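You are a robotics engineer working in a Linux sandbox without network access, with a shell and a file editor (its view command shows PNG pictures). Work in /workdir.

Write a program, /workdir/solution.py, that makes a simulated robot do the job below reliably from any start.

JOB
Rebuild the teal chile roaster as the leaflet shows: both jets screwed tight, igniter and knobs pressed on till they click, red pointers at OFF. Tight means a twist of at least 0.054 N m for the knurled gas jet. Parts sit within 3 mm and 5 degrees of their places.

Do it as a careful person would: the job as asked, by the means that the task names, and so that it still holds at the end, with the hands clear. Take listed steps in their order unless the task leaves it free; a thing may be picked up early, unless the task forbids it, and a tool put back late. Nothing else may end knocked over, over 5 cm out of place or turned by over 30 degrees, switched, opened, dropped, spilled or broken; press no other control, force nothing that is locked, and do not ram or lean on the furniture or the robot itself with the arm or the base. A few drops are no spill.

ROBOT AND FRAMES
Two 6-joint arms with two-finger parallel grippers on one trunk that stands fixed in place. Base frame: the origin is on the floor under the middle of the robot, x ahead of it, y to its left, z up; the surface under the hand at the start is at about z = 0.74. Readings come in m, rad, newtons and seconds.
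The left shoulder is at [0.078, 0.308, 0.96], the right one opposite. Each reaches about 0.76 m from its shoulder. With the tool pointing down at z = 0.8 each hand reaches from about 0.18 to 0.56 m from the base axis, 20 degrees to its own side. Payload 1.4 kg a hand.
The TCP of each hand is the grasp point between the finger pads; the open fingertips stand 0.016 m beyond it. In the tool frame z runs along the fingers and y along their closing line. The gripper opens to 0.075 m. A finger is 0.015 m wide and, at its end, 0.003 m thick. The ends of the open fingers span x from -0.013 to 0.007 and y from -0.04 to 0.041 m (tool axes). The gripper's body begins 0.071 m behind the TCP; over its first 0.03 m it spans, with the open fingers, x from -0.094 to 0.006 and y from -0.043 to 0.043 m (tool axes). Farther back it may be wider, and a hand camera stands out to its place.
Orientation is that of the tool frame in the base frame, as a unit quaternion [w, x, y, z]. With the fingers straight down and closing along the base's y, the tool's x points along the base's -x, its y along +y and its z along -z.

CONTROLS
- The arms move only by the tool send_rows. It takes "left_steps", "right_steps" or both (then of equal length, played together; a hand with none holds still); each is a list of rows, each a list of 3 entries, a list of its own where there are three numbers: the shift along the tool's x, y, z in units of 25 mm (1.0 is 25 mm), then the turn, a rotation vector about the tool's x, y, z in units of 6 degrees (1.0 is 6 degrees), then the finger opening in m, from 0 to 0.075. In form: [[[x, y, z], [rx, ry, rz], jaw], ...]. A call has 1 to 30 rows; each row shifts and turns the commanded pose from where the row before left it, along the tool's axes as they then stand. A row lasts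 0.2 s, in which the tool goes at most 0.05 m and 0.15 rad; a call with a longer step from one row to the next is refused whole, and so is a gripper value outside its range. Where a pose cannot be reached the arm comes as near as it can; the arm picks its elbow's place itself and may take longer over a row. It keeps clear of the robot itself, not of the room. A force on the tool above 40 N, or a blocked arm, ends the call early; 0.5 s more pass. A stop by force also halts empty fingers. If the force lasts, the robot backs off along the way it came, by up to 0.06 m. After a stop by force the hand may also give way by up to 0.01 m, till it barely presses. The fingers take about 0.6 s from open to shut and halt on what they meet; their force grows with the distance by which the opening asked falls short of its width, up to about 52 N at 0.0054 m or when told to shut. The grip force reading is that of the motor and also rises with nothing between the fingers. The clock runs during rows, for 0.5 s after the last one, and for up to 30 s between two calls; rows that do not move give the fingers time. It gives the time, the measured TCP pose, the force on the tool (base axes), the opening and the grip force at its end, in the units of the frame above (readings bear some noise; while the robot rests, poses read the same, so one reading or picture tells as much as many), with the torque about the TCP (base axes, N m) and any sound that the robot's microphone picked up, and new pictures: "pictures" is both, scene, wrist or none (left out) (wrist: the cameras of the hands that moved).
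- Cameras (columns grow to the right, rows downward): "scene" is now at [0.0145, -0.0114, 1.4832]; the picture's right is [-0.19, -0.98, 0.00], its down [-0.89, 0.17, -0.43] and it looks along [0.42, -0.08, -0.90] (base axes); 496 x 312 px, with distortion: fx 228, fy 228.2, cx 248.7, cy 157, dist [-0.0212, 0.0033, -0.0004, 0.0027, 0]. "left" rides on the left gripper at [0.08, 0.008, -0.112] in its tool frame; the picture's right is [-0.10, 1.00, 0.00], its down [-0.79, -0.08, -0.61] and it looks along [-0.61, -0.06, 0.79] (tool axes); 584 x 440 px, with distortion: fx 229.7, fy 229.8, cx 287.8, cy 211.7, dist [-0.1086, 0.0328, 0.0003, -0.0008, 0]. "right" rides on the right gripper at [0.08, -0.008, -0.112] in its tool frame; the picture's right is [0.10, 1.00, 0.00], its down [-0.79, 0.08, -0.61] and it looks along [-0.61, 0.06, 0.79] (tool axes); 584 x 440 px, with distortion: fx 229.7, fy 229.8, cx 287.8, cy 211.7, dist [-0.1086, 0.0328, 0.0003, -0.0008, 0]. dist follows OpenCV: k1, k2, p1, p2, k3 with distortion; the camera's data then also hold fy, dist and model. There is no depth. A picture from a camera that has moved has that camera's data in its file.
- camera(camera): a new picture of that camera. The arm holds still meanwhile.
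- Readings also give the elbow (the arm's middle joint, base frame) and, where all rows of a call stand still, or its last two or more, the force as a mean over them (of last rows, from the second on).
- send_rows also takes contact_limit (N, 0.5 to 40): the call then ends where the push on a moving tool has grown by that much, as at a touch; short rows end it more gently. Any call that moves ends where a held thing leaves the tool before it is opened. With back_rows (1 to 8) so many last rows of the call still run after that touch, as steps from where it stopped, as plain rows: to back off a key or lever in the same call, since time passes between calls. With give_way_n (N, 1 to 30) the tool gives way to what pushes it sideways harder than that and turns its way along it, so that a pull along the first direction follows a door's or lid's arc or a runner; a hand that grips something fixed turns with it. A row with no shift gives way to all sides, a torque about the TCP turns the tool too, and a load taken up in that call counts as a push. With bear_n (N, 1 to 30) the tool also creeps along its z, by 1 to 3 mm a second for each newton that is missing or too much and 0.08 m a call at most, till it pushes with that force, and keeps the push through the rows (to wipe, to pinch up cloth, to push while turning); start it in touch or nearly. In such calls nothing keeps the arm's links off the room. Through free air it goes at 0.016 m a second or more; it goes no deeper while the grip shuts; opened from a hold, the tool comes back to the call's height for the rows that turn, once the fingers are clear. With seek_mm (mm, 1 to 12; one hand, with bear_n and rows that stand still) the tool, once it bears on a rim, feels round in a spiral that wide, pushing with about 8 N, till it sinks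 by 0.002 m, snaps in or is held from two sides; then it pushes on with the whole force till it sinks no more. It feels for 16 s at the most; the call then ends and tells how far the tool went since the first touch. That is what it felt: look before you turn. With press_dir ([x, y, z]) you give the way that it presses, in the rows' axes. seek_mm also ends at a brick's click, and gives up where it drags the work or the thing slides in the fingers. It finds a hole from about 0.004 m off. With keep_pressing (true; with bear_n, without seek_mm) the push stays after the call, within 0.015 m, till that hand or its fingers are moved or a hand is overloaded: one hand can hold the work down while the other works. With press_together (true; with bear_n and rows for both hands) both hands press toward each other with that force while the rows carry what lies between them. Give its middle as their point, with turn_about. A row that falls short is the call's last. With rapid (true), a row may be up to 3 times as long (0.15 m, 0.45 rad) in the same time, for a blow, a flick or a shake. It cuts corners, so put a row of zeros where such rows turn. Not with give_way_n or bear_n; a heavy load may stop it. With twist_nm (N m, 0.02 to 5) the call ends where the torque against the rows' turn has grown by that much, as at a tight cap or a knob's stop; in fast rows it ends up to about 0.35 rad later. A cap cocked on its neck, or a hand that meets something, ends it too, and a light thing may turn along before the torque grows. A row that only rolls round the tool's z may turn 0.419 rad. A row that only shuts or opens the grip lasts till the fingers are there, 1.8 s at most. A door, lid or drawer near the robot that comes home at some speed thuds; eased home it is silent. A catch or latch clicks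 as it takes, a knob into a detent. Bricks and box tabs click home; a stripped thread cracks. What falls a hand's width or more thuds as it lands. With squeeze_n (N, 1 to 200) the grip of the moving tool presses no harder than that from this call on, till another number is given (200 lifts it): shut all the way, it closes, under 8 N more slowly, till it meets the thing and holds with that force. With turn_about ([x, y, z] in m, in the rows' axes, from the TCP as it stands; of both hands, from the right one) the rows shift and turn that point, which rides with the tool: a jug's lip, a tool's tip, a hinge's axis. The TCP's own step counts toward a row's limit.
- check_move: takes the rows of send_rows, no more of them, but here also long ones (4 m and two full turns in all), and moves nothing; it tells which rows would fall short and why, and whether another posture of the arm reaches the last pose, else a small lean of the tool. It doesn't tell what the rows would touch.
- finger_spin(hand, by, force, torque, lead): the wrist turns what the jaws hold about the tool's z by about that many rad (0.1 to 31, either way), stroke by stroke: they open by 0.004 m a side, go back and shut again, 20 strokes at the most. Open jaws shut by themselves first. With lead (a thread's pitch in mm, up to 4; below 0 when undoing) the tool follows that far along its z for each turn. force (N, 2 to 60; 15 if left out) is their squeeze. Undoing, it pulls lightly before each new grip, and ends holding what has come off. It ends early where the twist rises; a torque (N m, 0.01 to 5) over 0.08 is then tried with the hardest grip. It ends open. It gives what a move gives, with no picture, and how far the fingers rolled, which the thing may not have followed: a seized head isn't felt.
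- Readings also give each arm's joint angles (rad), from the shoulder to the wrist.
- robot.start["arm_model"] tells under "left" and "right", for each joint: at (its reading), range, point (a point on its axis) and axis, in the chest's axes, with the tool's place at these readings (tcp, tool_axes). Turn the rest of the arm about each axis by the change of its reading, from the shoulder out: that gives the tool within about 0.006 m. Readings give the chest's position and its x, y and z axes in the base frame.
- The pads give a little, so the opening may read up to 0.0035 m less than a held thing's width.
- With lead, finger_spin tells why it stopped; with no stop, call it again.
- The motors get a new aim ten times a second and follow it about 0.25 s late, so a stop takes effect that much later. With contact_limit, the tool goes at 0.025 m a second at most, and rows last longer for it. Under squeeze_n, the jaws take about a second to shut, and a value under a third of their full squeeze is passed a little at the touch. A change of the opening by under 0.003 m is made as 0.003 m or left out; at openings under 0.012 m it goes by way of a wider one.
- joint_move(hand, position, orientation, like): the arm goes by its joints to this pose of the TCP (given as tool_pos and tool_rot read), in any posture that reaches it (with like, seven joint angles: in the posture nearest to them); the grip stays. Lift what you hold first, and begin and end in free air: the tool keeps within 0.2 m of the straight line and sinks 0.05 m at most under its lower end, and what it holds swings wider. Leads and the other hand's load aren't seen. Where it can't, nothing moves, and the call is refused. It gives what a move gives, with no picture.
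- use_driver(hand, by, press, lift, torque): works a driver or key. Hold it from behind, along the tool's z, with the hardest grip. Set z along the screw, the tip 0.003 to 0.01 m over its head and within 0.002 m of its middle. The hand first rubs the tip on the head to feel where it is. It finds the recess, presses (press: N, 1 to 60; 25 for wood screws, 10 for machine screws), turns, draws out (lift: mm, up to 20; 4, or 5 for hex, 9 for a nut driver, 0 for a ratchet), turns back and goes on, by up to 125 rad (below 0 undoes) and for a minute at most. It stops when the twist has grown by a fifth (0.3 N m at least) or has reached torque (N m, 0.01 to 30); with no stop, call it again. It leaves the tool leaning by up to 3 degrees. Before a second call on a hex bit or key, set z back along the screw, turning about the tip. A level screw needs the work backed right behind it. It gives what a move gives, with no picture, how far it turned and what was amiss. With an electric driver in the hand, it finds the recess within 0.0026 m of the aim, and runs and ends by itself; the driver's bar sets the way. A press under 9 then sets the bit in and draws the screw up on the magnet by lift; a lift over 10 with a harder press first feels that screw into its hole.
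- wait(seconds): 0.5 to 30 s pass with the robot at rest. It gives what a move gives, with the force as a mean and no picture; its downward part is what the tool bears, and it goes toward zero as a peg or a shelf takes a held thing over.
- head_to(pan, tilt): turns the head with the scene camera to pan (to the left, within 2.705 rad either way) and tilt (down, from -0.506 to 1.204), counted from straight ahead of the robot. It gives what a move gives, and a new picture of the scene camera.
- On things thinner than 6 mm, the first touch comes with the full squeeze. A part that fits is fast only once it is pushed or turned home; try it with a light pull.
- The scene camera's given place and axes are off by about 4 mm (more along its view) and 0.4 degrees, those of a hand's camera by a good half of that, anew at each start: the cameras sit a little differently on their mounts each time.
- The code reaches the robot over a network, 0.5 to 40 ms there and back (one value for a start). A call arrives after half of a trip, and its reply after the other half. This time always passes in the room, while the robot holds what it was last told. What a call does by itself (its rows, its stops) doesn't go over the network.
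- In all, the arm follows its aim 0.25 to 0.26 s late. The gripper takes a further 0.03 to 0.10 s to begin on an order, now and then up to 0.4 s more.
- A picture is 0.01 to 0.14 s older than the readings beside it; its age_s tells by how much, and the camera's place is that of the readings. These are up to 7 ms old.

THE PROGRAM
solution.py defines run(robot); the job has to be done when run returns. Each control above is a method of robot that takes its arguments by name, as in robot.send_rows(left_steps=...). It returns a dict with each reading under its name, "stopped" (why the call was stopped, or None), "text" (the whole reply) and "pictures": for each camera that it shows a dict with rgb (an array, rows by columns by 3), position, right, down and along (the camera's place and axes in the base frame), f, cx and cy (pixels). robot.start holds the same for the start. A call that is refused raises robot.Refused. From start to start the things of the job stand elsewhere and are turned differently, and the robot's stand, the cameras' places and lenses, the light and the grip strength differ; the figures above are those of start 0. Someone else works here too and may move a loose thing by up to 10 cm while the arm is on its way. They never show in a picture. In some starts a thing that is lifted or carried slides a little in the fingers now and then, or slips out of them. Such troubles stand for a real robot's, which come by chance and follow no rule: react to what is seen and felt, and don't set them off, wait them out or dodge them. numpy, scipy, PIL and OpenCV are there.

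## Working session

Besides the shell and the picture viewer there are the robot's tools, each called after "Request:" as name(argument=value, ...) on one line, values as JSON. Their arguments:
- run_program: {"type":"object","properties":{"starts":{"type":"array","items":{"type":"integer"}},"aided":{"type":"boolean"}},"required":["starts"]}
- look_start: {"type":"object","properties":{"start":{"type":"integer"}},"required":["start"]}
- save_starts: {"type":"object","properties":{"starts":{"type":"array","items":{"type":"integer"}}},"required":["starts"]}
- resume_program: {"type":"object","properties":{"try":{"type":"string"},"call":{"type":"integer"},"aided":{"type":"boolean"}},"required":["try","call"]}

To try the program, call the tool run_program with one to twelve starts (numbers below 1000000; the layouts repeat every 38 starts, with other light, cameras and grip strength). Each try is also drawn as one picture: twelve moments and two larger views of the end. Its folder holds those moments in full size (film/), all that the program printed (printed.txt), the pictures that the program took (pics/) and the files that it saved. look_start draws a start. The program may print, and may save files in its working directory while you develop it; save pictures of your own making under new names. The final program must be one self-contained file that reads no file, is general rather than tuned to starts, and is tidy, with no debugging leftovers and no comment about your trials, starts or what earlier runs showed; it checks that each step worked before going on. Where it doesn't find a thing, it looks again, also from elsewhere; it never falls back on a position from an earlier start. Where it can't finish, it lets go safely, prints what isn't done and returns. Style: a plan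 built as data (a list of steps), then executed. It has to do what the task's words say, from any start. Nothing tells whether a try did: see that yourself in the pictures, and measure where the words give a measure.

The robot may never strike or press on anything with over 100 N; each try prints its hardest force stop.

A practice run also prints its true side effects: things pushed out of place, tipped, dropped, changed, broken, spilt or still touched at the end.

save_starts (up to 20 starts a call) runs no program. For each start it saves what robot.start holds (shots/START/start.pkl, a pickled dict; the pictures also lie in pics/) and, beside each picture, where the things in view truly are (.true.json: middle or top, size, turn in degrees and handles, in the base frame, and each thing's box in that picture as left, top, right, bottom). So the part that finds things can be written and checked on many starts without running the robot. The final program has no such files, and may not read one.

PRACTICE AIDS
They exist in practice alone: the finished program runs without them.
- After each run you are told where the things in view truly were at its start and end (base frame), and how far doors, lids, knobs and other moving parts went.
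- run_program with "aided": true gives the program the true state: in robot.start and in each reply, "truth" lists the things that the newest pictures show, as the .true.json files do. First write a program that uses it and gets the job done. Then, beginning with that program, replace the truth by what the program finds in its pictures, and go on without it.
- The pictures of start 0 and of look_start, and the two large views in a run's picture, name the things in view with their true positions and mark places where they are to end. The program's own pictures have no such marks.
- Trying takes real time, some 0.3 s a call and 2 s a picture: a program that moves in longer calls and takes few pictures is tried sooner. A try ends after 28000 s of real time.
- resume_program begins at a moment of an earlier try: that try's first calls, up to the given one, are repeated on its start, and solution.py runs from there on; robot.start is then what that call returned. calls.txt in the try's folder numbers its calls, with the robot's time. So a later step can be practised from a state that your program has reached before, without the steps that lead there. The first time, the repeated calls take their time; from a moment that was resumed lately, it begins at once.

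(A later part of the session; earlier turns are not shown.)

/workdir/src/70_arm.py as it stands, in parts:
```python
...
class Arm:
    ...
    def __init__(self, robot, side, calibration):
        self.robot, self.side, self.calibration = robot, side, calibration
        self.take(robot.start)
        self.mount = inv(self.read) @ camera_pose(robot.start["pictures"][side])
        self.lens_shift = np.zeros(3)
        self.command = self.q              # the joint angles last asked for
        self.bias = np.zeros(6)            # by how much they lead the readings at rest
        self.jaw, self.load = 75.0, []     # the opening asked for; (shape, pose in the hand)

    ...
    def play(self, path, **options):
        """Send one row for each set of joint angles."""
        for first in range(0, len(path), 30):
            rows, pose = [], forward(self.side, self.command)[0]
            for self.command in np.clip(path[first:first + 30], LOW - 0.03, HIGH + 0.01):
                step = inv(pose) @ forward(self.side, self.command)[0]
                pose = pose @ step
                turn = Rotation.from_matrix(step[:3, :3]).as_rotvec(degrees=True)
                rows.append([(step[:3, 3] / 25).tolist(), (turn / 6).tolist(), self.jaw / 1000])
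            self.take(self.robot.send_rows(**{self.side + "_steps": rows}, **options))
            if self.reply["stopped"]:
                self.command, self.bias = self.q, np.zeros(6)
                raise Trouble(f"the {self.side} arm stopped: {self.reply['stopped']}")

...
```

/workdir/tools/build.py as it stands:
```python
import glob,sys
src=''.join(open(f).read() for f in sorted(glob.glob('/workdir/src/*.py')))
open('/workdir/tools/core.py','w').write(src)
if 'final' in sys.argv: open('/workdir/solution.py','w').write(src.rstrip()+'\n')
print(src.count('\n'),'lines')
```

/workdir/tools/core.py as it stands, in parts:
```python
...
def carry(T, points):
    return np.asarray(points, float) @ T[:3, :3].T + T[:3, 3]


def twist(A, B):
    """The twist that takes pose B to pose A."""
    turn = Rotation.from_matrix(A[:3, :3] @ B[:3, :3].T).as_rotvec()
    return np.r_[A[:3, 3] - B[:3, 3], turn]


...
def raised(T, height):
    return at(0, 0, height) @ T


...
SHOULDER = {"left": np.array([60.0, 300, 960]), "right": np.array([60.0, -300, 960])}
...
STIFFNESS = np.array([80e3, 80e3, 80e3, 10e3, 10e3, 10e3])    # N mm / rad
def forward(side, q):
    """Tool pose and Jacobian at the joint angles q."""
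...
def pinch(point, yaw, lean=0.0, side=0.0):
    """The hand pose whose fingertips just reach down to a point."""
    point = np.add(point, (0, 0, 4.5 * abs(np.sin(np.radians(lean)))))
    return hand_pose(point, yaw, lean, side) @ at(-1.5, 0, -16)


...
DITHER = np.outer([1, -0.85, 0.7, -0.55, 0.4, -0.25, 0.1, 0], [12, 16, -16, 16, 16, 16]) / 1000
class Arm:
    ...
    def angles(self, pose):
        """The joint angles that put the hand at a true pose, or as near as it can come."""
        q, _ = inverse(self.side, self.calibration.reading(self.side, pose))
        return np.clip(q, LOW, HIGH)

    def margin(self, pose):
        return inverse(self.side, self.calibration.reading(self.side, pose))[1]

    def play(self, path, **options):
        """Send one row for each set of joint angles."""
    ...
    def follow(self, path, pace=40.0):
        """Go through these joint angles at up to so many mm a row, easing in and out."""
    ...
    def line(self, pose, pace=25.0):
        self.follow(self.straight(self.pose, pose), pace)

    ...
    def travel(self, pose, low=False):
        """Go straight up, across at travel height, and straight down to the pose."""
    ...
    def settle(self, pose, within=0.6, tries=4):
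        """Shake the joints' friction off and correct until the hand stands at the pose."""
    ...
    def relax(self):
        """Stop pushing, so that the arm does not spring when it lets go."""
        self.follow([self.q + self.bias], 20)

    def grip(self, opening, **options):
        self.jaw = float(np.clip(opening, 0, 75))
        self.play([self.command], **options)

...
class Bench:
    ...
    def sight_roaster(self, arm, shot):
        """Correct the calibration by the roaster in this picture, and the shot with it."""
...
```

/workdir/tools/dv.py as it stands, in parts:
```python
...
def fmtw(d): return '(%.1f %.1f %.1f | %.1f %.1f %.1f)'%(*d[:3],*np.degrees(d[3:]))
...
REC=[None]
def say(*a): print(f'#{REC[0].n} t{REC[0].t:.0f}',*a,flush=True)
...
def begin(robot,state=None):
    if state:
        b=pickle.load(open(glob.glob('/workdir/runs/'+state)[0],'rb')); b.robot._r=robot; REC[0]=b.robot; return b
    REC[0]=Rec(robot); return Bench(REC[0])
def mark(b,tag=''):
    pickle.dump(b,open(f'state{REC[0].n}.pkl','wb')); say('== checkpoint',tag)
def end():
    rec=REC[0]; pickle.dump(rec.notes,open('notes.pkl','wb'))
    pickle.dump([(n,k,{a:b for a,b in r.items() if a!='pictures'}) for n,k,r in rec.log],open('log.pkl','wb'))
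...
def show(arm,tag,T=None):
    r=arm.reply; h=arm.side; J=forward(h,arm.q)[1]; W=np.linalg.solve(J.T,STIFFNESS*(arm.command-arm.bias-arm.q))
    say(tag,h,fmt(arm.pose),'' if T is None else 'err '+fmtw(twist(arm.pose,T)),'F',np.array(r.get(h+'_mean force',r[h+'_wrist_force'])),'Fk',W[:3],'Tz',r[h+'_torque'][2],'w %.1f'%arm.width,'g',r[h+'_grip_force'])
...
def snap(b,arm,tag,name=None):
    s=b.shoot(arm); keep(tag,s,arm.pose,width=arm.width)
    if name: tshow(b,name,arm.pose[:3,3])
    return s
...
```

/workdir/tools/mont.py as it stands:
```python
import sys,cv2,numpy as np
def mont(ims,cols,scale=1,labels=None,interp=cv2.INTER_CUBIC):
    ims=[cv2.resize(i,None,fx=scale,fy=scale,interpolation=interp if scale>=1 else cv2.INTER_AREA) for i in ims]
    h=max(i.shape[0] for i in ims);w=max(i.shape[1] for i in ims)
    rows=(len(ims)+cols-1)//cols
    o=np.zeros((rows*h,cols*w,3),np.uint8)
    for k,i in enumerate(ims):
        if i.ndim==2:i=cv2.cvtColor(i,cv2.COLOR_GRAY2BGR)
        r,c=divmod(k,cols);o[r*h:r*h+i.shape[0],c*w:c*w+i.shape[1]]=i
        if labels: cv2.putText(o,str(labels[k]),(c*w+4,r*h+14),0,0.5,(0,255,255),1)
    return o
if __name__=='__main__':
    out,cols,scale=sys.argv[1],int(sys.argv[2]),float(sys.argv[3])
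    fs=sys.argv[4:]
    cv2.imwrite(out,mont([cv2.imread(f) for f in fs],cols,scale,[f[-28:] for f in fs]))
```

```bash
cd /workdir; cat > solution.py <<'E'
import sys; sys.path.insert(0,'/workdir/tools')
from dv import *
def wrench(arm):
    J=forward(arm.side,arm.q)[1]; return np.linalg.solve(J.T,STIFFNESS*(arm.command-arm.bias-arm.q))
def run(robot):
    b=begin(robot,'015*/state157.pkl'); L,R=b.arms; rb=REC[0]
    try:
        name='knurled gas jet'
        P=lambda z,yaw: pinch(carry(b.roaster,(-0.5,22.5,z)),yaw)
        R.play(R.angles(P(6,45))+R.bias+0.5*DITHER); R.grip(23); show(R,'eased',P(6,45))
        yaws=np.linspace(45+100,45-100,26)
        print([round(R.margin(P(6,y)),2) for y in yaws[::5]])
        cur=45
        for k in range(9):
            z=max(3.5,5.5-0.5*k)
            R.follow([R.angles(P(z,y))+R.bias for y in np.linspace(cur,yaws[0],20)],45); show(R,'back',P(z,yaws[0]))
            R.settle(P(z,yaws[0]),within=1,tries=2); show(R,'settled',P(z,yaws[0]))
            R.grip(0,squeeze_n=12)
            for part in (yaws[:9],yaws[9:17],yaws[17:]):
                R.follow([R.angles(P(z,y))+R.bias for y in part],45); show(R,'roll',P(z,part[-1])); print('      W',wrench(R), (R.command-R.bias-R.q)*1000)
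            R.grip(23); cur=yaws[-1]
            snap(b,R,'spun',name); mark(b)
    finally: end()
E
```

```text
(no output)
```

Request:
resume_program(try="015_start2", call=157, aided=true)

```text
start 2: the program crashed; ended at 377 s after 61 calls; force stops 0; side effects: roaster body is still touched; roaster jet0 is still touched; picture: runs/017_start2/film.png
truly, at the start (base frame, m): chile roaster middle [0.573, 0.0, 0.779], turned -90.0 degrees; burner body middle [0.647, 0.221, 0.767], turned -90.0 degrees; large flame ring middle [0.647, 0.367, 0.753], turned -90.0 degrees; large flame cover middle [0.498, 0.365, 0.752], turned -90.0 degrees; small flame ring middle [0.53, 0.183, 0.753], turned -90.0 degrees; small flame cover middle [0.53, 0.255, 0.753], turned -90.0 degrees; pan support middle [0.47, -0.274, 0.784], turned -179.0 degrees; pan support middle [0.471, -0.314, 0.784], turned -179.0 degrees; pan support middle [0.472, -0.354, 0.784], turned -179.0 degrees; pan support middle [0.472, -0.394, 0.784], turned -179.0 degrees; roasting screen middle [0.622, -0.3, 0.758], turned -90.0 degrees; knurled gas jet middle [0.427, -0.175, 0.77], turned -89.0 degrees; knurled gas jet middle [0.473, -0.174, 0.77], turned -89.0 degrees; spark igniter middle [0.45, -0.225, 0.769], turned -89.0 degrees; gas knob middle [0.445, 0.187, 0.76], turned -65.0 degrees; gas knob middle [0.397, 0.273, 0.758], turned -73.0 degrees
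truly, at the end (base frame, m): chile roaster middle [0.325, 0.006, 0.779], turned -99.0 degrees; burner body middle [0.647, 0.221, 0.767], turned -90.0 degrees; large flame ring middle [0.647, 0.367, 0.753], turned -90.0 degrees; large flame cover middle [0.498, 0.365, 0.752], turned -90.0 degrees; small flame ring middle [0.53, 0.183, 0.753], turned -90.0 degrees; small flame cover middle [0.53, 0.255, 0.753], turned -90.0 degrees; pan support middle [0.471, -0.314, 0.784], turned -179.0 degrees; pan support middle [0.472, -0.354, 0.784], turned -179.0 degrees; pan support middle [0.472, -0.394, 0.784], turned -179.0 degrees; roasting screen middle [0.622, -0.3, 0.758], turned -90.0 degrees; knurled gas jet middle [0.35, 0.024, 0.808], turned -71.0 degrees; gas knob middle [0.445, 0.187, 0.76], turned -65.0 degrees; gas knob middle [0.397, 0.273, 0.758], turned -73.0 degrees; mill spindle middle [0.445, 0.498, 0.838], turned -90.0 degrees; crank washer middle [0.445, 0.548, 0.778], turned -90.0 degrees; spindle block middle [0.445, 0.52, 0.758], turned -90.0 degrees
 -0.1 -0.1 -0.1) F [ 0.5 -1.3  0.5] Fk [-0.8 -1.  -0.2] Tz 0.0 w 22.7 g 0.1
#209 t357 roll right (357.9 21.4 820.2 | yaw -157.3 tilt 0.4) err (0.9 -0.7 0.7 | -0.3 -0.3 1.0) F [-4.  -5.6 -1.7] Fk [2.1 2.6 0.2] Tz 0.1 w 13.4 g 13.2
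      W [   2.1    2.6    0.2 -566.1  547.7 -230.5] [-1.4  2.8 -3.   0.5  7.1 15.5]
#210 t359 roll right (358.9 22.8 819.7 | yaw 135.6 tilt 0.5) err (0.7 1.7 0.2 | -0.4 0.1 1.3) F [2.6 1.4 0.4] Fk [-26.3 -26.2  -5.1] Tz 0.08 w 14.3 g 12.0
      W [  -26.3   -26.2    -5.1  6296.3 -6162.9  -947.1] [ -4.9 -19.   35.7 -23.5   4.3  17.1]
#211 t362 roll right (357.6 22.0 819.1 | yaw -151.0 tilt 0.6) err (-0.1 2.6 -0.4 | 0.6 -0.1 1.0) F [ 7.3  6.8 -0.8] Fk [-1.4 -1.3  0.4] Tz 0.19 w 14.0 g 10.3
      W [  -1.4   -1.3    0.4  189.8 -323.7 -237.8] [-2.2 -3.1  2.3  8.8 -5.9 14.5]
#213 t363    truth knurled gas jet [353.  21. 808.] yaw -66.0 tilt 0 z [0.8, 0.816] size [0.015, 0.015, 0.016] | on roaster [-0.5 22.6  8. ] roaster (351.9 -1.6 800.0 | yaw -4.0 tilt 0.0)
#213 t363 == checkpoint 
#214 t369 back right (358.6 20.7 819.0 | yaw 147.5 tilt 0.5) err (3.0 -0.8 -0.5 | -0.3 -0.4 -0.5) F [ 2.9  1.5 -0.4] Fk [-4.5 -5.2 -0.3] Tz -0.05 w 23.0 g 0.1
#216 t373 settled right (355.2 21.5 820.3 | yaw -94.7 tilt 0.2) err (-0.3 -0.0 0.8 | -0.1 0.2 -0.4) F [ 0.5 -0.5  0.2] Fk [-1.6 -2.2 -0.5] Tz 0.02 w 23.0 g 0.1
   #218 t377 send_rows: stops so far: 1 | stopped in row 10 (right hand): the arm was blocked (hand on something outside); the commanded pose is now the measured one
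Traceback (most recent call last):
  File "solution.py", line 20, in run
    R.follow([R.angles(P(z,y))+R.bias for y in part],45); show(R,'roll',P(z,part[-1])); print('      W',wrench(R), (R.command-R.bias-R.q)*1000)
    ~~~~~~~~^^^^^^^^^^^^^^^^^^^^^^^^^^^^^^^^^^^^^^^^^^^^
  File "/workdir/tools/core.py", line 653, in follow
    self.play(np.transpose([np.interp(times, marks, joint) for joint in path.T]))
    ~~~~~~~~~^^^^^^^^^^^^^^^^^^^^^^^^^^^^^^^^^^^^^^^^^^^^^^^^^^^^^^^^^^^^^^^^^^^^
  File "/workdir/tools/core.py", line 640, in play
    raise Trouble(f"the {self.side} arm stopped: {self.reply['stopped']}")
core.Trouble: the right arm stopped: stopped in row 10 (right hand): the arm was blocked (hand on something outside); the commanded pose is now the measured one
```

```bash
cd /workdir; cat runs/017_start2/printed.txt | sed 's/right ([^)]*)//; s/size.*on roaster//; s/roaster (.*//' | cut -c1-200
```

```text
#159 t244 eased  err (0.2 -0.5 2.1 | -0.1 -0.1 0.2) F [ 0.2 -0.1  0.7] Fk [-1.4 -1.4 -1. ] Tz 0.01 w 23.2 g 0.1
[np.float64(0.38), np.float64(0.43), np.float64(0.35), np.float64(0.35), np.float64(0.44), np.float64(0.45)]
#160 t247 back  err (0.4 -3.2 -2.5 | -0.2 0.2 -0.1) F [ 3.8  5.1 -1. ] Fk [3.2 5.9 1.6] Tz -0.05 w 23.2 g 0.0
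#162 t251 settled  err (0.4 -0.3 0.5 | 0.1 -0.0 0.2) F [ 1.4 -0.4 -0.2] Fk [0.7 1.2 0.1] Tz -0.01 w 23.2 g 0.0
#164 t255 roll  err (1.1 2.4 0.6 | -0.0 -0.3 0.9) F [-2.7 -4.  -0.4] Fk [ -8.3 -10.7  -2. ] Tz 0.07 w 13.4 g 10.5
      W [   -8.3   -10.7    -2.   2511.3 -1984.5   151.8] [-4.4 -6.3 14.3 -4.7  4.9 11.9]
#165 t258 roll  err (2.9 1.2 0.1 | -0.2 -0.8 0.5) F [5.1 4.1 0.5] Fk [-8.8 -9.  -1.8] Tz 0.04 w 13.4 g 10.8
      W [   -8.8    -9.     -1.8  2174.7 -1956.5  -328.4] [-2.4 -5.6 13.4  0.1 12.   6.6]
#166 t261 roll  err (1.6 -0.1 -0.7 | -0.5 -0.6 0.4) F [7.3 5.9 0.5] Fk [-2.4 -2.4 -0.2] Tz 0.08 w 13.4 g 10.5
      W [  -2.4   -2.4   -0.2  669.3 -487.8 -213.2] [-2.2 -3.   4.8  1.2 13.2  4.8]
#168 t262    truth knurled gas jet [353.  21. 810.] yaw 102.0 tilt 0 z [0.803, 0.818]  [-0.5 22.6 10. ] 
#168 t262 == checkpoint 
#169 t268 back  err (0.2 -1.6 -1.7 | -0.3 0.0 -0.7) F [ 5.1  5.9 -0.8] Fk [-0.5 -0.6  0.6] Tz -0.02 w 23.5 g 0.0
#171 t272 settled  err (-0.4 0.1 0.7 | -0.0 -0.3 0.1) F [1.4 0.6 0.4] Fk [1.6 1.7 0.2] Tz -0.02 w 23.5 g 0.0
#173 t276 roll  err (1.0 0.8 0.2 | -0.2 -0.1 0.7) F [0.9 1.1 0. ] Fk [-7.7 -9.2 -1.6] Tz 0.06 w 14.3 g 13.4
      W [   -7.7    -9.2    -1.6  2176.8 -1835.7   159.2] [-1.4 -6.3 12.1 -6.9  2.8 10. ]
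#174 t278 roll  err (1.6 0.2 -0.8 | -0.3 -0.2 0.3) F [-6.2 -6.  -0.3] Fk [-10.2  -9.7  -1.7] Tz 0.0 w 14.3 g 13.9
      W [  -10.2    -9.7    -1.7  2369.  -2334.1  -337.5] [-0.4 -8.6 13.4 -5.4  5.8  5.1]
#175 t281 roll  err (0.9 0.5 -1.8 | -0.4 0.1 0.3) F [-0.3 -0.2  0.3] Fk [-8.3 -7.3 -0.5] Tz 0.04 w 14.3 g 12.9
      W [   -8.3    -7.3    -0.5  1822.8 -2000.5  -575.1] [ -1.  -11.6  13.6  -6.8   4.1   4.1]
#177 t282    truth knurled gas jet [353.  21. 810.] yaw -95.0 tilt 0 z [0.802, 0.818]  [-0.5 22.6 10. ] 
#177 t282 == checkpoint 
#178 t288 back  err (2.1 -1.0 -1.2 | -0.3 -0.1 -0.8) F [5.3 5.4 0.1] Fk [-5.6 -6.7 -0.4] Tz -0.08 w 23.2 g 0.2
#180 t292 settled  err (1.1 -0.4 1.5 | -0.0 0.1 -0.4) F [-3.1 -4.8  1.3] Fk [-1.8 -2.1 -0.6] Tz -0.05 w 23.0 g 0.0
#182 t296 roll  err (1.3 0.3 1.1 | -0.2 -0.1 0.4) F [-6.4 -7.3 -2.3] Fk [-8.  -9.3 -2. ] Tz 0.03 w 13.7 g 11.7
      W [   -8.     -9.3    -2.   2211.4 -1922.2   200.5] [ 0.1 -4.9 13.1 -9.3  2.8  7.2]
#183 t298 roll  err (1.5 0.4 0.2 | -0.2 -0.3 0.6) F [-4.6 -5.4 -0.8] Fk [-9.2 -9.  -1.8] Tz 0.05 w 13.4 g 11.2
      W [   -9.2    -9.     -1.8  2196.7 -2098.9  -345.5] [-1.6 -6.2 13.1 -5.8  6.9  8.1]
#184 t301 roll  err (0.7 0.6 -0.7 | -0.1 -0.4 0.3) F [ 2.8  2.5 -0.1] Fk [ 0.5 -0.1  0.4] Tz 0.06 w 13.4 g 10.9
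      W [  0.5  -0.1   0.4 -13.4 178.3 -12.5] [-2.3 -0.7 -0.7  6.3  6.3  2.7]
#186 t302    truth knurled gas jet [353.  21. 809.] yaw 59.0 tilt 0 z [0.801, 0.817]  [-0.5 22.6  9. ] 
#186 t302 == checkpoint 
#187 t308 back  err (2.7 -1.0 -1.0 | -0.2 -0.4 -0.5) F [ 2.2  1.6 -0.2] Fk [-2.7 -2.5  0.2] Tz -0.02 w 23.5 g 0.0
#189 t312 settled  err (-0.3 -1.4 -0.3 | -0.1 -0.1 -0.1) F [1.3 1.7 1.2] Fk [1.9 2.5 0.4] Tz 0.0 w 23.5 g 0.2
#191 t316 roll  err (-0.0 1.2 -0.0 | -0.2 -0.2 0.8) F [-1.7 -2.7 -0.2] Fk [-2.1 -3.4 -0.5] Tz 0.06 w 14.3 g 13.0
      W [  -2.1   -3.4   -0.5  807.6 -506.8  -31.6] [-4.5 -2.4  4.  -1.   5.   9.6]
#192 t319 roll  err (0.6 0.4 -0.9 | -0.4 -0.1 0.6) F [-6.6 -7.5 -0.9] Fk [-10.9 -11.   -1.8] Tz 0.04 w 14.0 g 12.6
      W [  -10.9   -11.     -1.8  2663.4 -2534.7  -399.4] [-2.8 -9.6 14.5 -8.2  6.3  7. ]
#193 t321 roll  err (0.1 1.5 -1.9 | -0.3 -0.3 0.6) F [2.7 2.5 1.3] Fk [-3.3 -4.   0.2] Tz 0.01 w 14.0 g 12.3
      W [  -3.3   -4.     0.2  952.1 -781.  -309.4] [-5.3 -6.9  5.9  2.3  7.9  6. ]
#195 t322    truth knurled gas jet [353.  21. 809.] yaw -136.0 tilt 0 z [0.801, 0.816]  [-0.5 22.6  9. ] 
#195 t322 == checkpoint 
#196 t328 back  err (-0.2 -1.5 -0.8 | 0.1 -0.1 -0.6) F [-3.4 -7.4 -0.1] Fk [3.5 4.8 1. ] Tz 0.02 w 23.0 g 0.0
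#198 t333 settled  err (-0.4 -0.4 0.8 | -0.3 0.1 0.1) F [-0.4 -0.5  1. ] Fk [-0.9 -1.2 -0.4] Tz 0.03 w 23.0 g 0.1
#200 t336 roll  err (0.7 0.8 -0.2 | -0.2 -0.1 0.7) F [-2. -3. -1.] Fk [-6.  -7.4 -1.1] Tz 0.09 w 14.0 g 12.2
      W [   -6.     -7.4    -1.1  1752.8 -1444.7   107.2] [-1.9 -5.7  9.4 -4.8  2.8  9.5]
#201 t339 roll  err (0.8 1.4 -0.8 | -0.4 -0.1 0.8) F [2.9 1.4 0.7] Fk [-17.3 -17.5  -3. ] Tz 0.02 w 14.0 g 11.8
      W [  -17.3   -17.5    -3.   4220.  -4043.1  -615.5] [ -4.3 -14.2  23.5 -12.7   6.4   9.4]
#202 t342 roll  err (-0.2 1.4 -2.2 | -0.2 -0.2 0.4) F [-4.8 -4.4 -0.2] Fk [-2.2 -3.   0.5] Tz 0.07 w 13.7 g 11.2
      W [  -2.2   -3.     0.5  689.2 -528.5 -209.3] [-4.9 -6.5  3.4  3.5  6.   2.8]
#204 t343    truth knurled gas jet [353.  21. 808.] yaw 21.0 tilt 0 z [0.8, 0.816]  [-0.5 22.6  8. ] 
#204 t343 == checkpoint 
#205 t349 back  err (3.6 -0.3 -0.3 | 0.1 -0.7 -0.2) F [3.8 5.1 0.4] Fk [-0.5  0.6  0.6] Tz -0.05 w 22.7 g 0.1
#207 t353 settled  err (0.7 0.0 0.6 | -0.1 -0.1 -0.1) F [ 0.5 -1.3  0.5] Fk [-0.8 -1.  -0.2] Tz 0.0 w 22.7 g 0.1
#209 t357 roll  err (0.9 -0.7 0.7 | -0.3 -0.3 1.0) F [-4.  -5.6 -1.7] Fk [2.1 2.6 0.2] Tz 0.1 w 13.4 g 13.2
      W [   2.1    2.6    0.2 -566.1  547.7 -230.5] [-1.4  2.8 -3.   0.5  7.1 15.5]
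#210 t359 roll  err (0.7 1.7 0.2 | -0.4 0.1 1.3) F [2.6 1.4 0.4] Fk [-26.3 -26.2  -5.1] Tz 0.08 w 14.3 g 12.0
      W [  -26.3   -26.2    -5.1  6296.3 -6162.9  -947.1] [ -4.9 -19.   35.7 -23.5   4.3  17.1]
#211 t362 roll  err (-0.1 2.6 -0.4 | 0.6 -0.1 1.0) F [ 7.3  6.8 -0.8] Fk [-1.4 -1.3  0.4] Tz 0.19 w 14.0 g 10.3
      W [  -1.4   -1.3    0.4  189.8 -323.7 -237.8] [-2.2 -3.1  2.3  8.8 -5.9 14.5]
#213 t363    truth knurled gas jet [353.  21. 808.] yaw -66.0 tilt 0 z [0.8, 0.816]  [-0.5 22.6  8. ] 
#213 t363 == checkpoint 
#214 t369 back  err (3.0 -0.8 -0.5 | -0.3 -0.4 -0.5) F [ 2.9  1.5 -0.4] Fk [-4.5 -5.2 -0.3] Tz -0.05 w 23.0 g 0.1
#216 t373 settled  err (-0.3 -0.0 0.8 | -0.1 0.2 -0.4) F [ 0.5 -0.5  0.2] Fk [-1.6 -2.2 -0.5] Tz 0.02 w 23.0 g 0.1
   #218 t377 send_rows: stops so far: 1 | stopped in row 10 (right hand): the arm was blocked (hand on something outside); the commanded pose is now the measured one
Traceback (most recent call last):
  File "solution.py", line 20, in run
    R.follow([R.angles(P(z,y))+R.bias for y in part],45); show(R,'roll',P(z,part[-1])); print('      W',wrench(R), (R.command-R.bias-R.q)*1000)
    ~~~~~~~~^^^^^^^^^^^^^^^^^^^^^^^^^^^^^^^^^^^^^^^^^^^^
  File "/workdir/tools/core.py", line 653, in follow
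    self.play(np.transpose([np.interp(times, marks, joint) for joint in path.T]))
    ~~~~~~~~~^^^^^^^^^^^^^^^^^^^^^^^^^^^^^^^^^^^^^^^^^^^^^^^^^^^^^^^^^^^^^^^^^^^^
  File "/workdir/tools/core.py", line 640, in play
    raise Trouble(f"the {self.side} arm stopped: {self.reply['stopped']}")
core.Trouble: the right arm stopped: stopped in row 10 (right hand): the arm was blocked (hand on something outside); the commanded pose is now the measured one
```

```bash
cd /workdir; python - <<'E'
import re
s=open('src/70_arm.py').read()
s=s.replace("self.command, self.bias = self.q, np.zeros(6)\n                raise","self.command = self.q\n                raise")
open('src/70_arm.py','w').write(s)
E
python tools/build.py
cat > solution.py <<'E'
import sys; sys.path.insert(0,'/workdir/tools')
from dv import *
def run(robot):
    b=begin(robot,'017*/state195.pkl'); L,R=b.arms; rb=REC[0]
    try:
        name='knurled gas jet'
        P=lambda z,yaw: pinch(carry(b.roaster,(-0.5,22.5,z)),yaw)
        yaws=np.linspace(45+100,45-100,30); cur=yaws[-1]; z=3.5
        for k in range(3):
            R.follow([R.angles(P(z,y))+R.bias for y in np.linspace(cur,yaws[0],20)],45); show(R,'back',P(z,yaws[0]))
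            R.settle(P(z,yaws[0]),within=1,tries=2); show(R,'settled',P(z,yaws[0]))
            R.grip(0,squeeze_n=25)
            try:
                R.play([R.angles(P(z,y))+R.bias for y in yaws],twist_nm=0.08); cur=yaws[-1]
            except Trouble: 
                cur=np.degrees(twist(R.pose,P(z,45))[5])+45
            show(R,'roll to %.0f'%cur,P(z,cur)); print('      lag', (R.command-R.bias-R.q)*1000)
            snap(b,R,'spun',name)
            if k<2: R.grip(23)
        mark(b)
        R.grip(0,squeeze_n=200)
        for d in (0,1,2,3,4,5,6,8,10,12):
            R.play(R.angles(P(z,cur-d))+R.bias+0.5*DITHER*[1,1,1,1,1,0]); R.play([R.command]*3); show(R,'twist %d'%d,P(z,cur)); print('      lag', (R.command-R.bias-R.q)*1000)
            snap(b,R,'spun',name)
    finally: end()
E
cat > tools/pr.sh <<'E'
#!/bin/bash
cat /workdir/runs/$1*/printed.txt | sed 's/\(right\|left\) ([^)]*)//; s/size.*on roaster/R/; s/ roaster (.*//' | cut -c1-${2:-200}
E
chmod +x tools/pr.sh
```

```text
886 lines
```

Request:
resume_program(try="017_start2", call=195, aided=true)

```text
start 2: the program ran to its end; ended at 415 s after 51 calls; force stops 0; side effects: roaster jet0 is still touched; picture: runs/018_start2/film.png
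truly, at the start (base frame, m): chile roaster middle [0.573, 0.0, 0.779], turned -90.0 degrees; burner body middle [0.647, 0.221, 0.767], turned -90.0 degrees; large flame ring middle [0.647, 0.367, 0.753], turned -90.0 degrees; large flame cover middle [0.498, 0.365, 0.752], turned -90.0 degrees; small flame ring middle [0.53, 0.183, 0.753], turned -90.0 degrees; small flame cover middle [0.53, 0.255, 0.753], turned -90.0 degrees; pan support middle [0.47, -0.274, 0.784], turned -179.0 degrees; pan support middle [0.471, -0.314, 0.784], turned -179.0 degrees; pan support middle [0.472, -0.354, 0.784], turned -179.0 degrees; pan support middle [0.472, -0.394, 0.784], turned -179.0 degrees; roasting screen middle [0.622, -0.3, 0.758], turned -90.0 degrees; knurled gas jet middle [0.427, -0.175, 0.77], turned -89.0 degrees; knurled gas jet middle [0.473, -0.174, 0.77], turned -89.0 degrees; spark igniter middle [0.45, -0.225, 0.769], turned -89.0 degrees; gas knob middle [0.445, 0.187, 0.76], turned -65.0 degrees; gas knob middle [0.397, 0.273, 0.758], turned -73.0 degrees
truly, at the end (base frame, m): chile roaster middle [0.329, 0.0, 0.779], turned -94.0 degrees; burner body middle [0.647, 0.221, 0.767], turned -90.0 degrees; large flame ring middle [0.647, 0.367, 0.753], turned -90.0 degrees; large flame cover middle [0.498, 0.365, 0.752], turned -90.0 degrees; small flame ring middle [0.53, 0.183, 0.753], turned -90.0 degrees; small flame cover middle [0.53, 0.255, 0.753], turned -90.0 degrees; pan support middle [0.47, -0.274, 0.784], turned -179.0 degrees; roasting screen middle [0.622, -0.3, 0.758], turned -90.0 degrees; knurled gas jet middle [0.352, 0.021, 0.808], turned -65.0 degrees; knurled gas jet middle [0.473, -0.174, 0.77], turned -89.0 degrees; spark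 igniter middle [0.45, -0.225, 0.769], turned -89.0 degrees; gas knob middle [0.445, 0.187, 0.76], turned -65.0 degrees; gas knob middle [0.397, 0.273, 0.758], turned -73.0 degrees; mill spindle middle [0.445, 0.498, 0.838], turned -90.0 degrees; crank washer middle [0.445, 0.548, 0.778], turned -90.0 degrees; spindle block middle [0.445, 0.52, 0.758], turned -90.0 degrees
2.  21. 808.] yaw -65.0 tilt 0 z [0.8, 0.816] size [0.015, 0.015, 0.016] | on roaster [-1.5 22.6  8. ] roaster (351.9 -1.6 800.0 | yaw -4.0 tilt 0.0)
#230 t398 twist 4 right (365.7 26.0 820.1 | yaw 56.9 tilt 3.4) err (7.4 5.2 0.6 | 1.8 -2.9 -3.4) F [3.6 0.1 0.5] Fk [25.2 23.1  5. ] Tz -0.01 w 0.0 g 0.2
      lag [ -2.9  23.7 -33.3  68.3  13.4   8.7]
#231 t398    truth knurled gas jet [352.  21. 808.] yaw -65.0 tilt 0 z [0.8, 0.816] size [0.015, 0.015, 0.016] | on roaster [-1.5 22.6  8. ] roaster (351.9 -1.6 800.0 | yaw -4.0 tilt 0.0)
#233 t402 twist 5 right (365.7 26.0 820.2 | yaw 57.4 tilt 3.4) err (7.5 5.1 0.7 | 1.8 -2.9 -4.3) F [4.  0.9 0. ] Fk [24.7 22.6  4.8] Tz -0.01 w 0.0 g 0.0
      lag [ -3.   23.6 -32.6  67.7  13.5  10.2]
#234 t402    truth knurled gas jet [352.  21. 808.] yaw -65.0 tilt 0 z [0.8, 0.816] size [0.015, 0.015, 0.016] | on roaster [-1.5 22.6  8. ] roaster (351.9 -1.6 800.0 | yaw -4.0 tilt 0.0)
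#236 t405 twist 6 right (365.7 26.0 820.2 | yaw 54.5 tilt 3.4) err (7.4 5.2 0.7 | 1.7 -2.9 -5.2) F [ 3.  -0.6 -0.1] Fk [22.7 20.5  4.4] Tz 0.04 w 0.0 g 0.2
      lag [ -3.8  21.9 -29.5  65.   15.3  10.7]
#237 t405    truth knurled gas jet [352.  21. 808.] yaw -65.0 tilt 0 z [0.8, 0.816] size [0.015, 0.015, 0.016] | on roaster [-1.5 22.6  8. ] roaster (351.9 -1.6 800.0 | yaw -4.0 tilt 0.0)
#239 t408 twist 8 right (365.9 25.5 820.3 | yaw 62.2 tilt 3.5) err (7.6 4.7 0.8 | 2.0 -2.9 -7.3) F [ 0.6 -2.4 -0.8] Fk [26.2 24.1  5.1] Tz 0.01 w 0.0 g 0.1
      lag [ -1.9  25.4 -35.5  70.2  12.6  11.5]
#240 t408    truth knurled gas jet [352.  21. 808.] yaw -65.0 tilt 0 z [0.8, 0.816] size [0.015, 0.015, 0.016] | on roaster [-1.5 22.6  8. ] roaster (351.9 -1.6 800.0 | yaw -4.0 tilt 0.0)
#242 t411 twist 10 right (365.9 25.5 820.4 | yaw 60.1 tilt 3.4) err (7.6 4.6 0.9 | 1.9 -2.9 -9.4) F [ 2.6 -1.  -0.6] Fk [24.6 22.3  4.7] Tz 0.0 w 0.0 g 0.2
      lag [ -2.3  24.2 -33.   67.5  14.5   8. ]
#243 t411    truth knurled gas jet [352.  21. 808.] yaw -65.0 tilt 0 z [0.8, 0.816] size [0.015, 0.015, 0.016] | on roaster [-1.5 22.6  8. ] roaster (351.9 -1.6 800.0 | yaw -4.0 tilt 0.0)
#245 t415 twist 12 right (366.0 25.3 820.3 | yaw 62.9 tilt 3.4) err (7.8 4.5 0.8 | 1.9 -2.8 -11.4) F [ 2.9 -0.6 -0.2] Fk [22.2 20.1  4.3] Tz 0.03 w 0.0 g 0.3
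      lag [ -1.7  22.1 -29.7  65.   13.5   9.5]
#246 t415    truth knurled gas jet [352.  21. 808.] yaw -65.0 tilt 0 z [0.8, 0.816] size [0.015, 0.015, 0.016] | on roaster [-1.5 22.6  8. ] roaster (351.9 -1.6 800.0 | yaw -4.0 tilt 0.0)
```

```bash
cd /workdir; tools/pr.sh 018 260
```

```text
#196 t328 back  err (-0.4 -1.6 -0.9 | 0.1 -0.1 -0.6) F [-3.1 -6.  -0.6] Fk [4.1 5.5 1.1] Tz 0.01 w 23.0 g 0.1
#198 t333 settled  err (0.2 -0.2 1.4 | -0.2 -0.0 0.1) F [ 0.8 -0.1  0.1] Fk [-0.8 -1.1 -0.5] Tz 0.0 w 23.0 g 0.0
#200 t343 roll to -55  err (0.2 1.2 -0.8 | 0.1 -0.3 0.2) F [-2.2 -2.8 -0.2] Fk [1.1 0.4 0.6] Tz 0.04 w 13.4 g 20.5
      lag [-2.4 -0.7 -2.1  7.9  1.8  0.8]
#201 t343    truth knurled gas jet [353.  21. 808.] yaw 18.0 tilt 0 z [0.8, 0.816] R [-0.5 22.6  8. ]
#203 t350 back  err (4.0 -0.8 -0.2 | -0.5 -0.8 -0.8) F [ 6.5  6.2 -0.6] Fk [-5.7 -7.5 -0.5] Tz 0.02 w 23.5 g 0.0
#205 t354 settled  err (0.8 -0.1 0.7 | -0.3 -0.1 0.0) F [2.8 3.5 0.6] Fk [-1.9 -2.5 -0.5] Tz -0.02 w 23.5 g 0.1
#207 t364 roll to -55  err (-1.0 3.1 -1.5 | 0.7 -0.3 1.6) F [5.  3.5 0.2] Fk [2.5 1.7 1.4] Tz 0.25 w 13.7 g 24.7
      lag [-4.6 -1.3 -5.4 19.2 -5.7 22.9]
#208 t364    truth knurled gas jet [353.  21. 808.] yaw -66.0 tilt 0 z [0.8, 0.816] R [-0.5 22.6  8. ]
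#210 t371 back  err (2.1 -0.8 -0.7 | 0.1 -0.3 -0.6) F [1.3 1.9 0.9] Fk [-0.2  0.7  0.5] Tz -0.01 w 23.5 g 0.0
#212 t375 settled  err (-0.4 -0.5 0.6 | -0.0 0.1 -0.1) F [2.1 0.3 0.4] Fk [ 0.2  0.3 -0.1] Tz 0.01 w 23.5 g 0.0
   #214 t381 send_rows: stopped in row 22 (right hand): the held thing left the tool; the commanded pose is now the measured one
#214 t381 roll to 7  err (11.0 5.7 0.7 | 1.1 -2.2 -0.0) F [ 0.6 -0.3 -0.6] Fk [27.9 22.6  5.1] Tz 0.01 w 0.0 g 0.0
      lag [-15.   19.1 -36.6  25.8 -22.    2. ]
#215 t381    truth knurled gas jet [353.  21. 808.] yaw -65.0 tilt 0 z [0.8, 0.816] R [-0.5 22.6  8. ]
#215 t381 == checkpoint 
#218 t385 twist 0  err (7.4 5.4 0.6 | 1.9 -2.6 0.3) F [ 1.7 -1.9 -0.3] Fk [23.4 22.1  4.7] Tz 0.01 w 0.0 g 0.5
      lag [ -0.1  21.9 -30.6  64.9   5.8   5.9]
#219 t385    truth knurled gas jet [352.  21. 808.] yaw -65.0 tilt 0 z [0.8, 0.816] R [-1.5 22.6  8. ]
#221 t389 twist 1  err (7.3 5.3 0.6 | 2.0 -2.8 -0.4) F [ 2.5 -0.6 -0.5] Fk [27.3 25.5  5.5] Tz 0.04 w 0.0 g 0.3
      lag [ -1.4  25.2 -36.5  70.7   8.4   9.9]
#222 t389    truth knurled gas jet [352.  21. 808.] yaw -65.0 tilt 0 z [0.8, 0.816] R [-1.5 22.6  8. ]
#224 t392 twist 2  err (7.3 5.2 0.6 | 2.0 -3.0 -1.3) F [ 0.8 -2.5 -0.7] Fk [31.1 28.9  6.1] Tz 0.0 w 0.0 g 0.2
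      lag [ -2.3  28.7 -42.2  76.2  11.1  10.5]
#225 t392    truth knurled gas jet [352.  21. 808.] yaw -65.0 tilt 0 z [0.8, 0.816] R [-1.5 22.6  8. ]
#227 t395 twist 3  err (7.3 5.3 0.7 | 1.9 -2.9 -2.1) F [ 2.9 -0.7 -0.4] Fk [26.3 24.3  5.2] Tz 0.02 w 0.0 g 0.1
      lag [ -2.8  24.8 -34.9  70.   11.6  13.4]
#228 t395    truth knurled gas jet [352.  21. 808.] yaw -65.0 tilt 0 z [0.8, 0.816] R [-1.5 22.6  8. ]
#230 t398 twist 4  err (7.4 5.2 0.6 | 1.8 -2.9 -3.4) F [3.6 0.1 0.5] Fk [25.2 23.1  5. ] Tz -0.01 w 0.0 g 0.2
      lag [ -2.9  23.7 -33.3  68.3  13.4   8.7]
#231 t398    truth knurled gas jet [352.  21. 808.] yaw -65.0 tilt 0 z [0.8, 0.816] R [-1.5 22.6  8. ]
#233 t402 twist 5  err (7.5 5.1 0.7 | 1.8 -2.9 -4.3) F [4.  0.9 0. ] Fk [24.7 22.6  4.8] Tz -0.01 w 0.0 g 0.0
      lag [ -3.   23.6 -32.6  67.7  13.5  10.2]
#234 t402    truth knurled gas jet [352.  21. 808.] yaw -65.0 tilt 0 z [0.8, 0.816] R [-1.5 22.6  8. ]
#236 t405 twist 6  err (7.4 5.2 0.7 | 1.7 -2.9 -5.2) F [ 3.  -0.6 -0.1] Fk [22.7 20.5  4.4] Tz 0.04 w 0.0 g 0.2
      lag [ -3.8  21.9 -29.5  65.   15.3  10.7]
#237 t405    truth knurled gas jet [352.  21. 808.] yaw -65.0 tilt 0 z [0.8, 0.816] R [-1.5 22.6  8. ]
#239 t408 twist 8  err (7.6 4.7 0.8 | 2.0 -2.9 -7.3) F [ 0.6 -2.4 -0.8] Fk [26.2 24.1  5.1] Tz 0.01 w 0.0 g 0.1
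      lag [ -1.9  25.4 -35.5  70.2  12.6  11.5]
#240 t408    truth knurled gas jet [352.  21. 808.] yaw -65.0 tilt 0 z [0.8, 0.816] R [-1.5 22.6  8. ]
#242 t411 twist 10  err (7.6 4.6 0.9 | 1.9 -2.9 -9.4) F [ 2.6 -1.  -0.6] Fk [24.6 22.3  4.7] Tz 0.0 w 0.0 g 0.2
      lag [ -2.3  24.2 -33.   67.5  14.5   8. ]
#243 t411    truth knurled gas jet [352.  21. 808.] yaw -65.0 tilt 0 z [0.8, 0.816] R [-1.5 22.6  8. ]
#245 t415 twist 12  err (7.8 4.5 0.8 | 1.9 -2.8 -11.4) F [ 2.9 -0.6 -0.2] Fk [22.2 20.1  4.3] Tz 0.03 w 0.0 g 0.3
      lag [ -1.7  22.1 -29.7  65.   13.5   9.5]
#246 t415    truth knurled gas jet [352.  21. 808.] yaw -65.0 tilt 0 z [0.8, 0.816] R [-1.5 22.6  8. ]
```

```bash
cd /workdir; cat >> tools/dv.py <<'E'
def spin(b,arm,P,total0=0):
    """P(z,yaw); returns when tight"""
    mid=np.degrees(np.arctan2(*(P(0,0)[:3,3]-SHOULDER[arm.side])[1::-1])); cur=mid; total=total0; hits=0
    while total<1400:
        z=max(3.5,6-total/360)
        arm.grip(23)
        arm.follow([arm.angles(P(z,y))+arm.bias for y in np.linspace(cur,mid+100,20)],46); cur=mid+100
        arm.settle(P(z,cur),within=1.2,tries=2)
        arm.grip(0,squeeze_n=20)
        while cur>mid-90:
            d=min(cur-(mid-100),max(20,980-total))
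            arm.play([arm.angles(P(z,y))+arm.bias for y in np.linspace(cur,cur-d,int(d/7.5)+2)[1:]]); cur-=d; total+=d
            tz=arm.reply[arm.side+'_torque'][2]; lag=(arm.command-arm.bias-arm.q)[5]*1000
            say('spin %.0f Tz %.2f lag %.1f w %.1f'%(total,tz,lag,arm.width),fmtw(twist(arm.pose,P(z,cur))))
            hits=hits+1 if (tz-0.045)/0.16+(lag-7)/16>1.1 else 0
            if hits==2: arm.relax(); arm.grip(23); return True
    return False
def lower(arm,P,zs,amp=0.5):
    for z in zs:
        arm.play(arm.angles(P(z))+arm.bias+amp*DITHER); show(arm,f'z{z}',P(0))
E
cat > solution.py <<'E'
import sys; sys.path.insert(0,'/workdir/tools')
from dv import *
def run(robot):
    b=begin(robot,'017*/state195.pkl'); L,R=b.arms; rb=REC[0]
    b.calibration.state[[6,30,48]]-=4
    try:
        name='knurled gas jet'
        R.line(raised(R.pose,2)); 
        P=lambda z,yaw: pinch(carry(b.roaster,(-0.5,22.5,z)),yaw)
        R.follow([R.angles(P(4,y))+R.bias for y in np.linspace(-55,47,12)],46)
        spin(b,R,P,789); snap(b,R,'tight',name)
        R.line(raised(R.pose,30))
        G=pinch((473,-174,766),20); R.jaw=35
        R.travel(raised(G,25)); R.settle(raised(G,25)); snap(b,R,'above',name)
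        R.line(G); R.settle(G); show(R,'at',G)
        R.grip(0,squeeze_n=20); R.line(raised(G,40)); snap(b,R,'lifted',name)
        for dx in (5,3.5,2):
            P=lambda z: pinch(carry(b.roaster,(-0.5+dx,-22.5,z+4)),45)
            R.travel(P(12),low=True); R.settle(P(12)); b.sight_roaster(R,snap(b,R,'over',name)); R.settle(P(12)); 
            lower(R,P,(7,4,1,-2)); snap(b,R,'down%.1f'%dx,name); mark(b,str(dx))
            R.line(P(14)); show(R,'up',P(14)); snap(b,R,'up',name)
    finally: end()
E
```

```text
(no output)
```

Request:
resume_program(try="017_start2", call=195, aided=true)

```text
start 2: the program ran to its end; ended at 450 s after 76 calls; force stops 0; side effects: roaster jet1 is still touched; picture: runs/019_start2/film.png
truly, at the start (base frame, m): chile roaster middle [0.573, 0.0, 0.779], turned -90.0 degrees; burner body middle [0.647, 0.221, 0.767], turned -90.0 degrees; large flame ring middle [0.647, 0.367, 0.753], turned -90.0 degrees; large flame cover middle [0.498, 0.365, 0.752], turned -90.0 degrees; small flame ring middle [0.53, 0.183, 0.753], turned -90.0 degrees; small flame cover middle [0.53, 0.255, 0.753], turned -90.0 degrees; pan support middle [0.47, -0.274, 0.784], turned -179.0 degrees; pan support middle [0.471, -0.314, 0.784], turned -179.0 degrees; pan support middle [0.472, -0.354, 0.784], turned -179.0 degrees; pan support middle [0.472, -0.394, 0.784], turned -179.0 degrees; roasting screen middle [0.622, -0.3, 0.758], turned -90.0 degrees; knurled gas jet middle [0.427, -0.175, 0.77], turned -89.0 degrees; knurled gas jet middle [0.473, -0.174, 0.77], turned -89.0 degrees; spark igniter middle [0.45, -0.225, 0.769], turned -89.0 degrees; gas knob middle [0.445, 0.187, 0.76], turned -65.0 degrees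; gas knob middle [0.397, 0.273, 0.758], turned -73.0 degrees
truly, at the end (base frame, m): chile roaster middle [0.329, 0.0, 0.779], turned -94.0 degrees; burner body middle [0.647, 0.221, 0.767], turned -90.0 degrees; large flame ring middle [0.647, 0.367, 0.753], turned -90.0 degrees; large flame cover middle [0.498, 0.365, 0.752], turned -90.0 degrees; small flame ring middle [0.53, 0.183, 0.753], turned -90.0 degrees; small flame cover middle [0.53, 0.255, 0.753], turned -90.0 degrees; roasting screen middle [0.622, -0.3, 0.758], turned -90.0 degrees; knurled gas jet middle [0.353, 0.021, 0.808], turned -66.0 degrees; knurled gas jet middle [0.35, -0.022, 0.817], turned -67.0 degrees; spark igniter middle [0.45, -0.225, 0.769], turned -89.0 degrees; gas knob middle [0.445, 0.187, 0.76], turned -65.0 degrees; gas knob middle [0.397, 0.273, 0.758], turned -73.0 degrees; mill spindle middle [0.445, 0.498, 0.838], turned -90.0 degrees; crank washer middle [0.445, 0.548, 0.778], turned -90.0 degrees; parts stand middle [0.451, -0.285, 0.751], turned -89.0 degrees; spindle block middle [0.445, 0.52, 0.758], turned -90.0 degrees
(355.0 -21.7 829.7 | yaw 54.7 tilt 0.5) err (0.9 1.6 9.7 | 0.4 -0.3 -0.0) F [2.3 3.  2.2] Fk [-2.5 -2.6 -2.7] Tz 0.01 w 13.4 g 17.1
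#254 t427 z1 right (355.0 -21.5 829.5 | yaw 54.8 tilt 0.5) err (0.9 1.8 9.5 | 0.4 -0.3 -0.0) F [-1.1 -0.5  3. ] Fk [-4.6 -4.6 -4.2] Tz 0.04 w 13.4 g 16.4
#255 t429 z-2 right (355.5 -22.0 829.7 | yaw 55.4 tilt 0.7) err (1.4 1.3 9.7 | 0.6 -0.5 -0.2) F [1.9 2.9 3.4] Fk [-1.7 -1.4 -4.8] Tz -0.03 w 13.4 g 16.9
#256 t429    truth knurled gas jet [353. -21. 816.] yaw -67.0 tilt 0 z [0.808, 0.824] size [0.015, 0.015, 0.016] | on roaster [  2.4 -19.3  16. ] roaster (351.9 -1.6 800.0 | yaw -4.0 tilt 0.0)
#256 t429 == checkpoint 3.5
#257 t430 up right (354.4 -22.6 834.7 | yaw 101.8 tilt 0.1) err (0.3 0.7 0.7 | 0.1 -0.0 -0.0) F [ 1.4  1.2 -0.4] Fk [-1.8 -1.7 -0.6] Tz 0.01 w 13.4 g 16.8
#258 t430    truth knurled gas jet [353. -22. 820.] yaw -67.0 tilt 0 z [0.813, 0.828] size [0.015, 0.015, 0.016] | on roaster [  2.5 -20.3  20. ] roaster (351.9 -1.6 800.0 | yaw -4.0 tilt 0.0)
#263 t438    truth knurled gas jet [351. -22. 818.] yaw -67.0 tilt 0 z [0.81, 0.826] size [0.015, 0.015, 0.016] | on roaster [  0.5 -20.4  18. ] roaster (351.9 -1.6 800.0 | yaw -4.0 tilt 0.0)
#263 t438 roaster (351.1 -1.4 800.3 | yaw -3.9 tilt 0.1) score 0.78 n 352 (-0.5 0.3 0.3 | -0.1 0.1 0.1)
#265 t442 z7 right (352.4 -22.9 828.7 | yaw -167.1 tilt 0.0) err (-0.1 0.2 8.7 | -0.0 -0.0 -0.1) F [ 4.7  3.2 -0.4] Fk [-1.4 -1.5 -1. ] Tz -0.01 w 13.4 g 16.4
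#266 t444 z4 right (351.7 -23.6 824.7 | yaw 31.2 tilt 0.1) err (-0.8 -0.6 4.7 | -0.1 0.1 -0.0) F [ 1.2  1.6 -0.2] Fk [ 1.7  1.5 -0. ] Tz -0.01 w 13.4 g 16.4
#267 t446 z1 right (351.5 -23.3 824.6 | yaw -71.2 tilt 0.1) err (-1.0 -0.3 4.6 | 0.0 0.1 -0.0) F [-0.3 -0.3  0.8] Fk [ 0.6  0.5 -1.4] Tz 0.02 w 13.4 g 16.6
#268 t449 z-2 right (351.8 -23.5 824.4 | yaw -69.8 tilt 0.1) err (-0.7 -0.5 4.4 | 0.0 0.1 -0.0) F [-0.5 -0.5  2.9] Fk [-1.3 -1.  -2.8] Tz 0.02 w 13.4 g 16.9
#269 t449    truth knurled gas jet [349. -23. 811.] yaw -67.0 tilt 0 z [0.803, 0.819] size [0.015, 0.015, 0.016] | on roaster [ -1.4 -21.5  11. ] roaster (351.9 -1.6 800.0 | yaw -4.0 tilt 0.0)
#269 t449 == checkpoint 2
#270 t450 up right (351.8 -22.4 831.1 | yaw 47.2 tilt 0.4) err (-0.7 0.6 -2.9 | -0.3 0.3 0.1) F [-2.6 -3.2 -2.5] Fk [-4.7 -4.9  0.1] Tz 0.07 w 13.4 g 16.7
#271 t450    truth knurled gas jet [350. -22. 817.] yaw -67.0 tilt 0 z [0.809, 0.824] size [0.015, 0.015, 0.016] | on roaster [ -0.5 -20.5  17. ] roaster (351.9 -1.6 800.0 | yaw -4.0 tilt 0.0)
```

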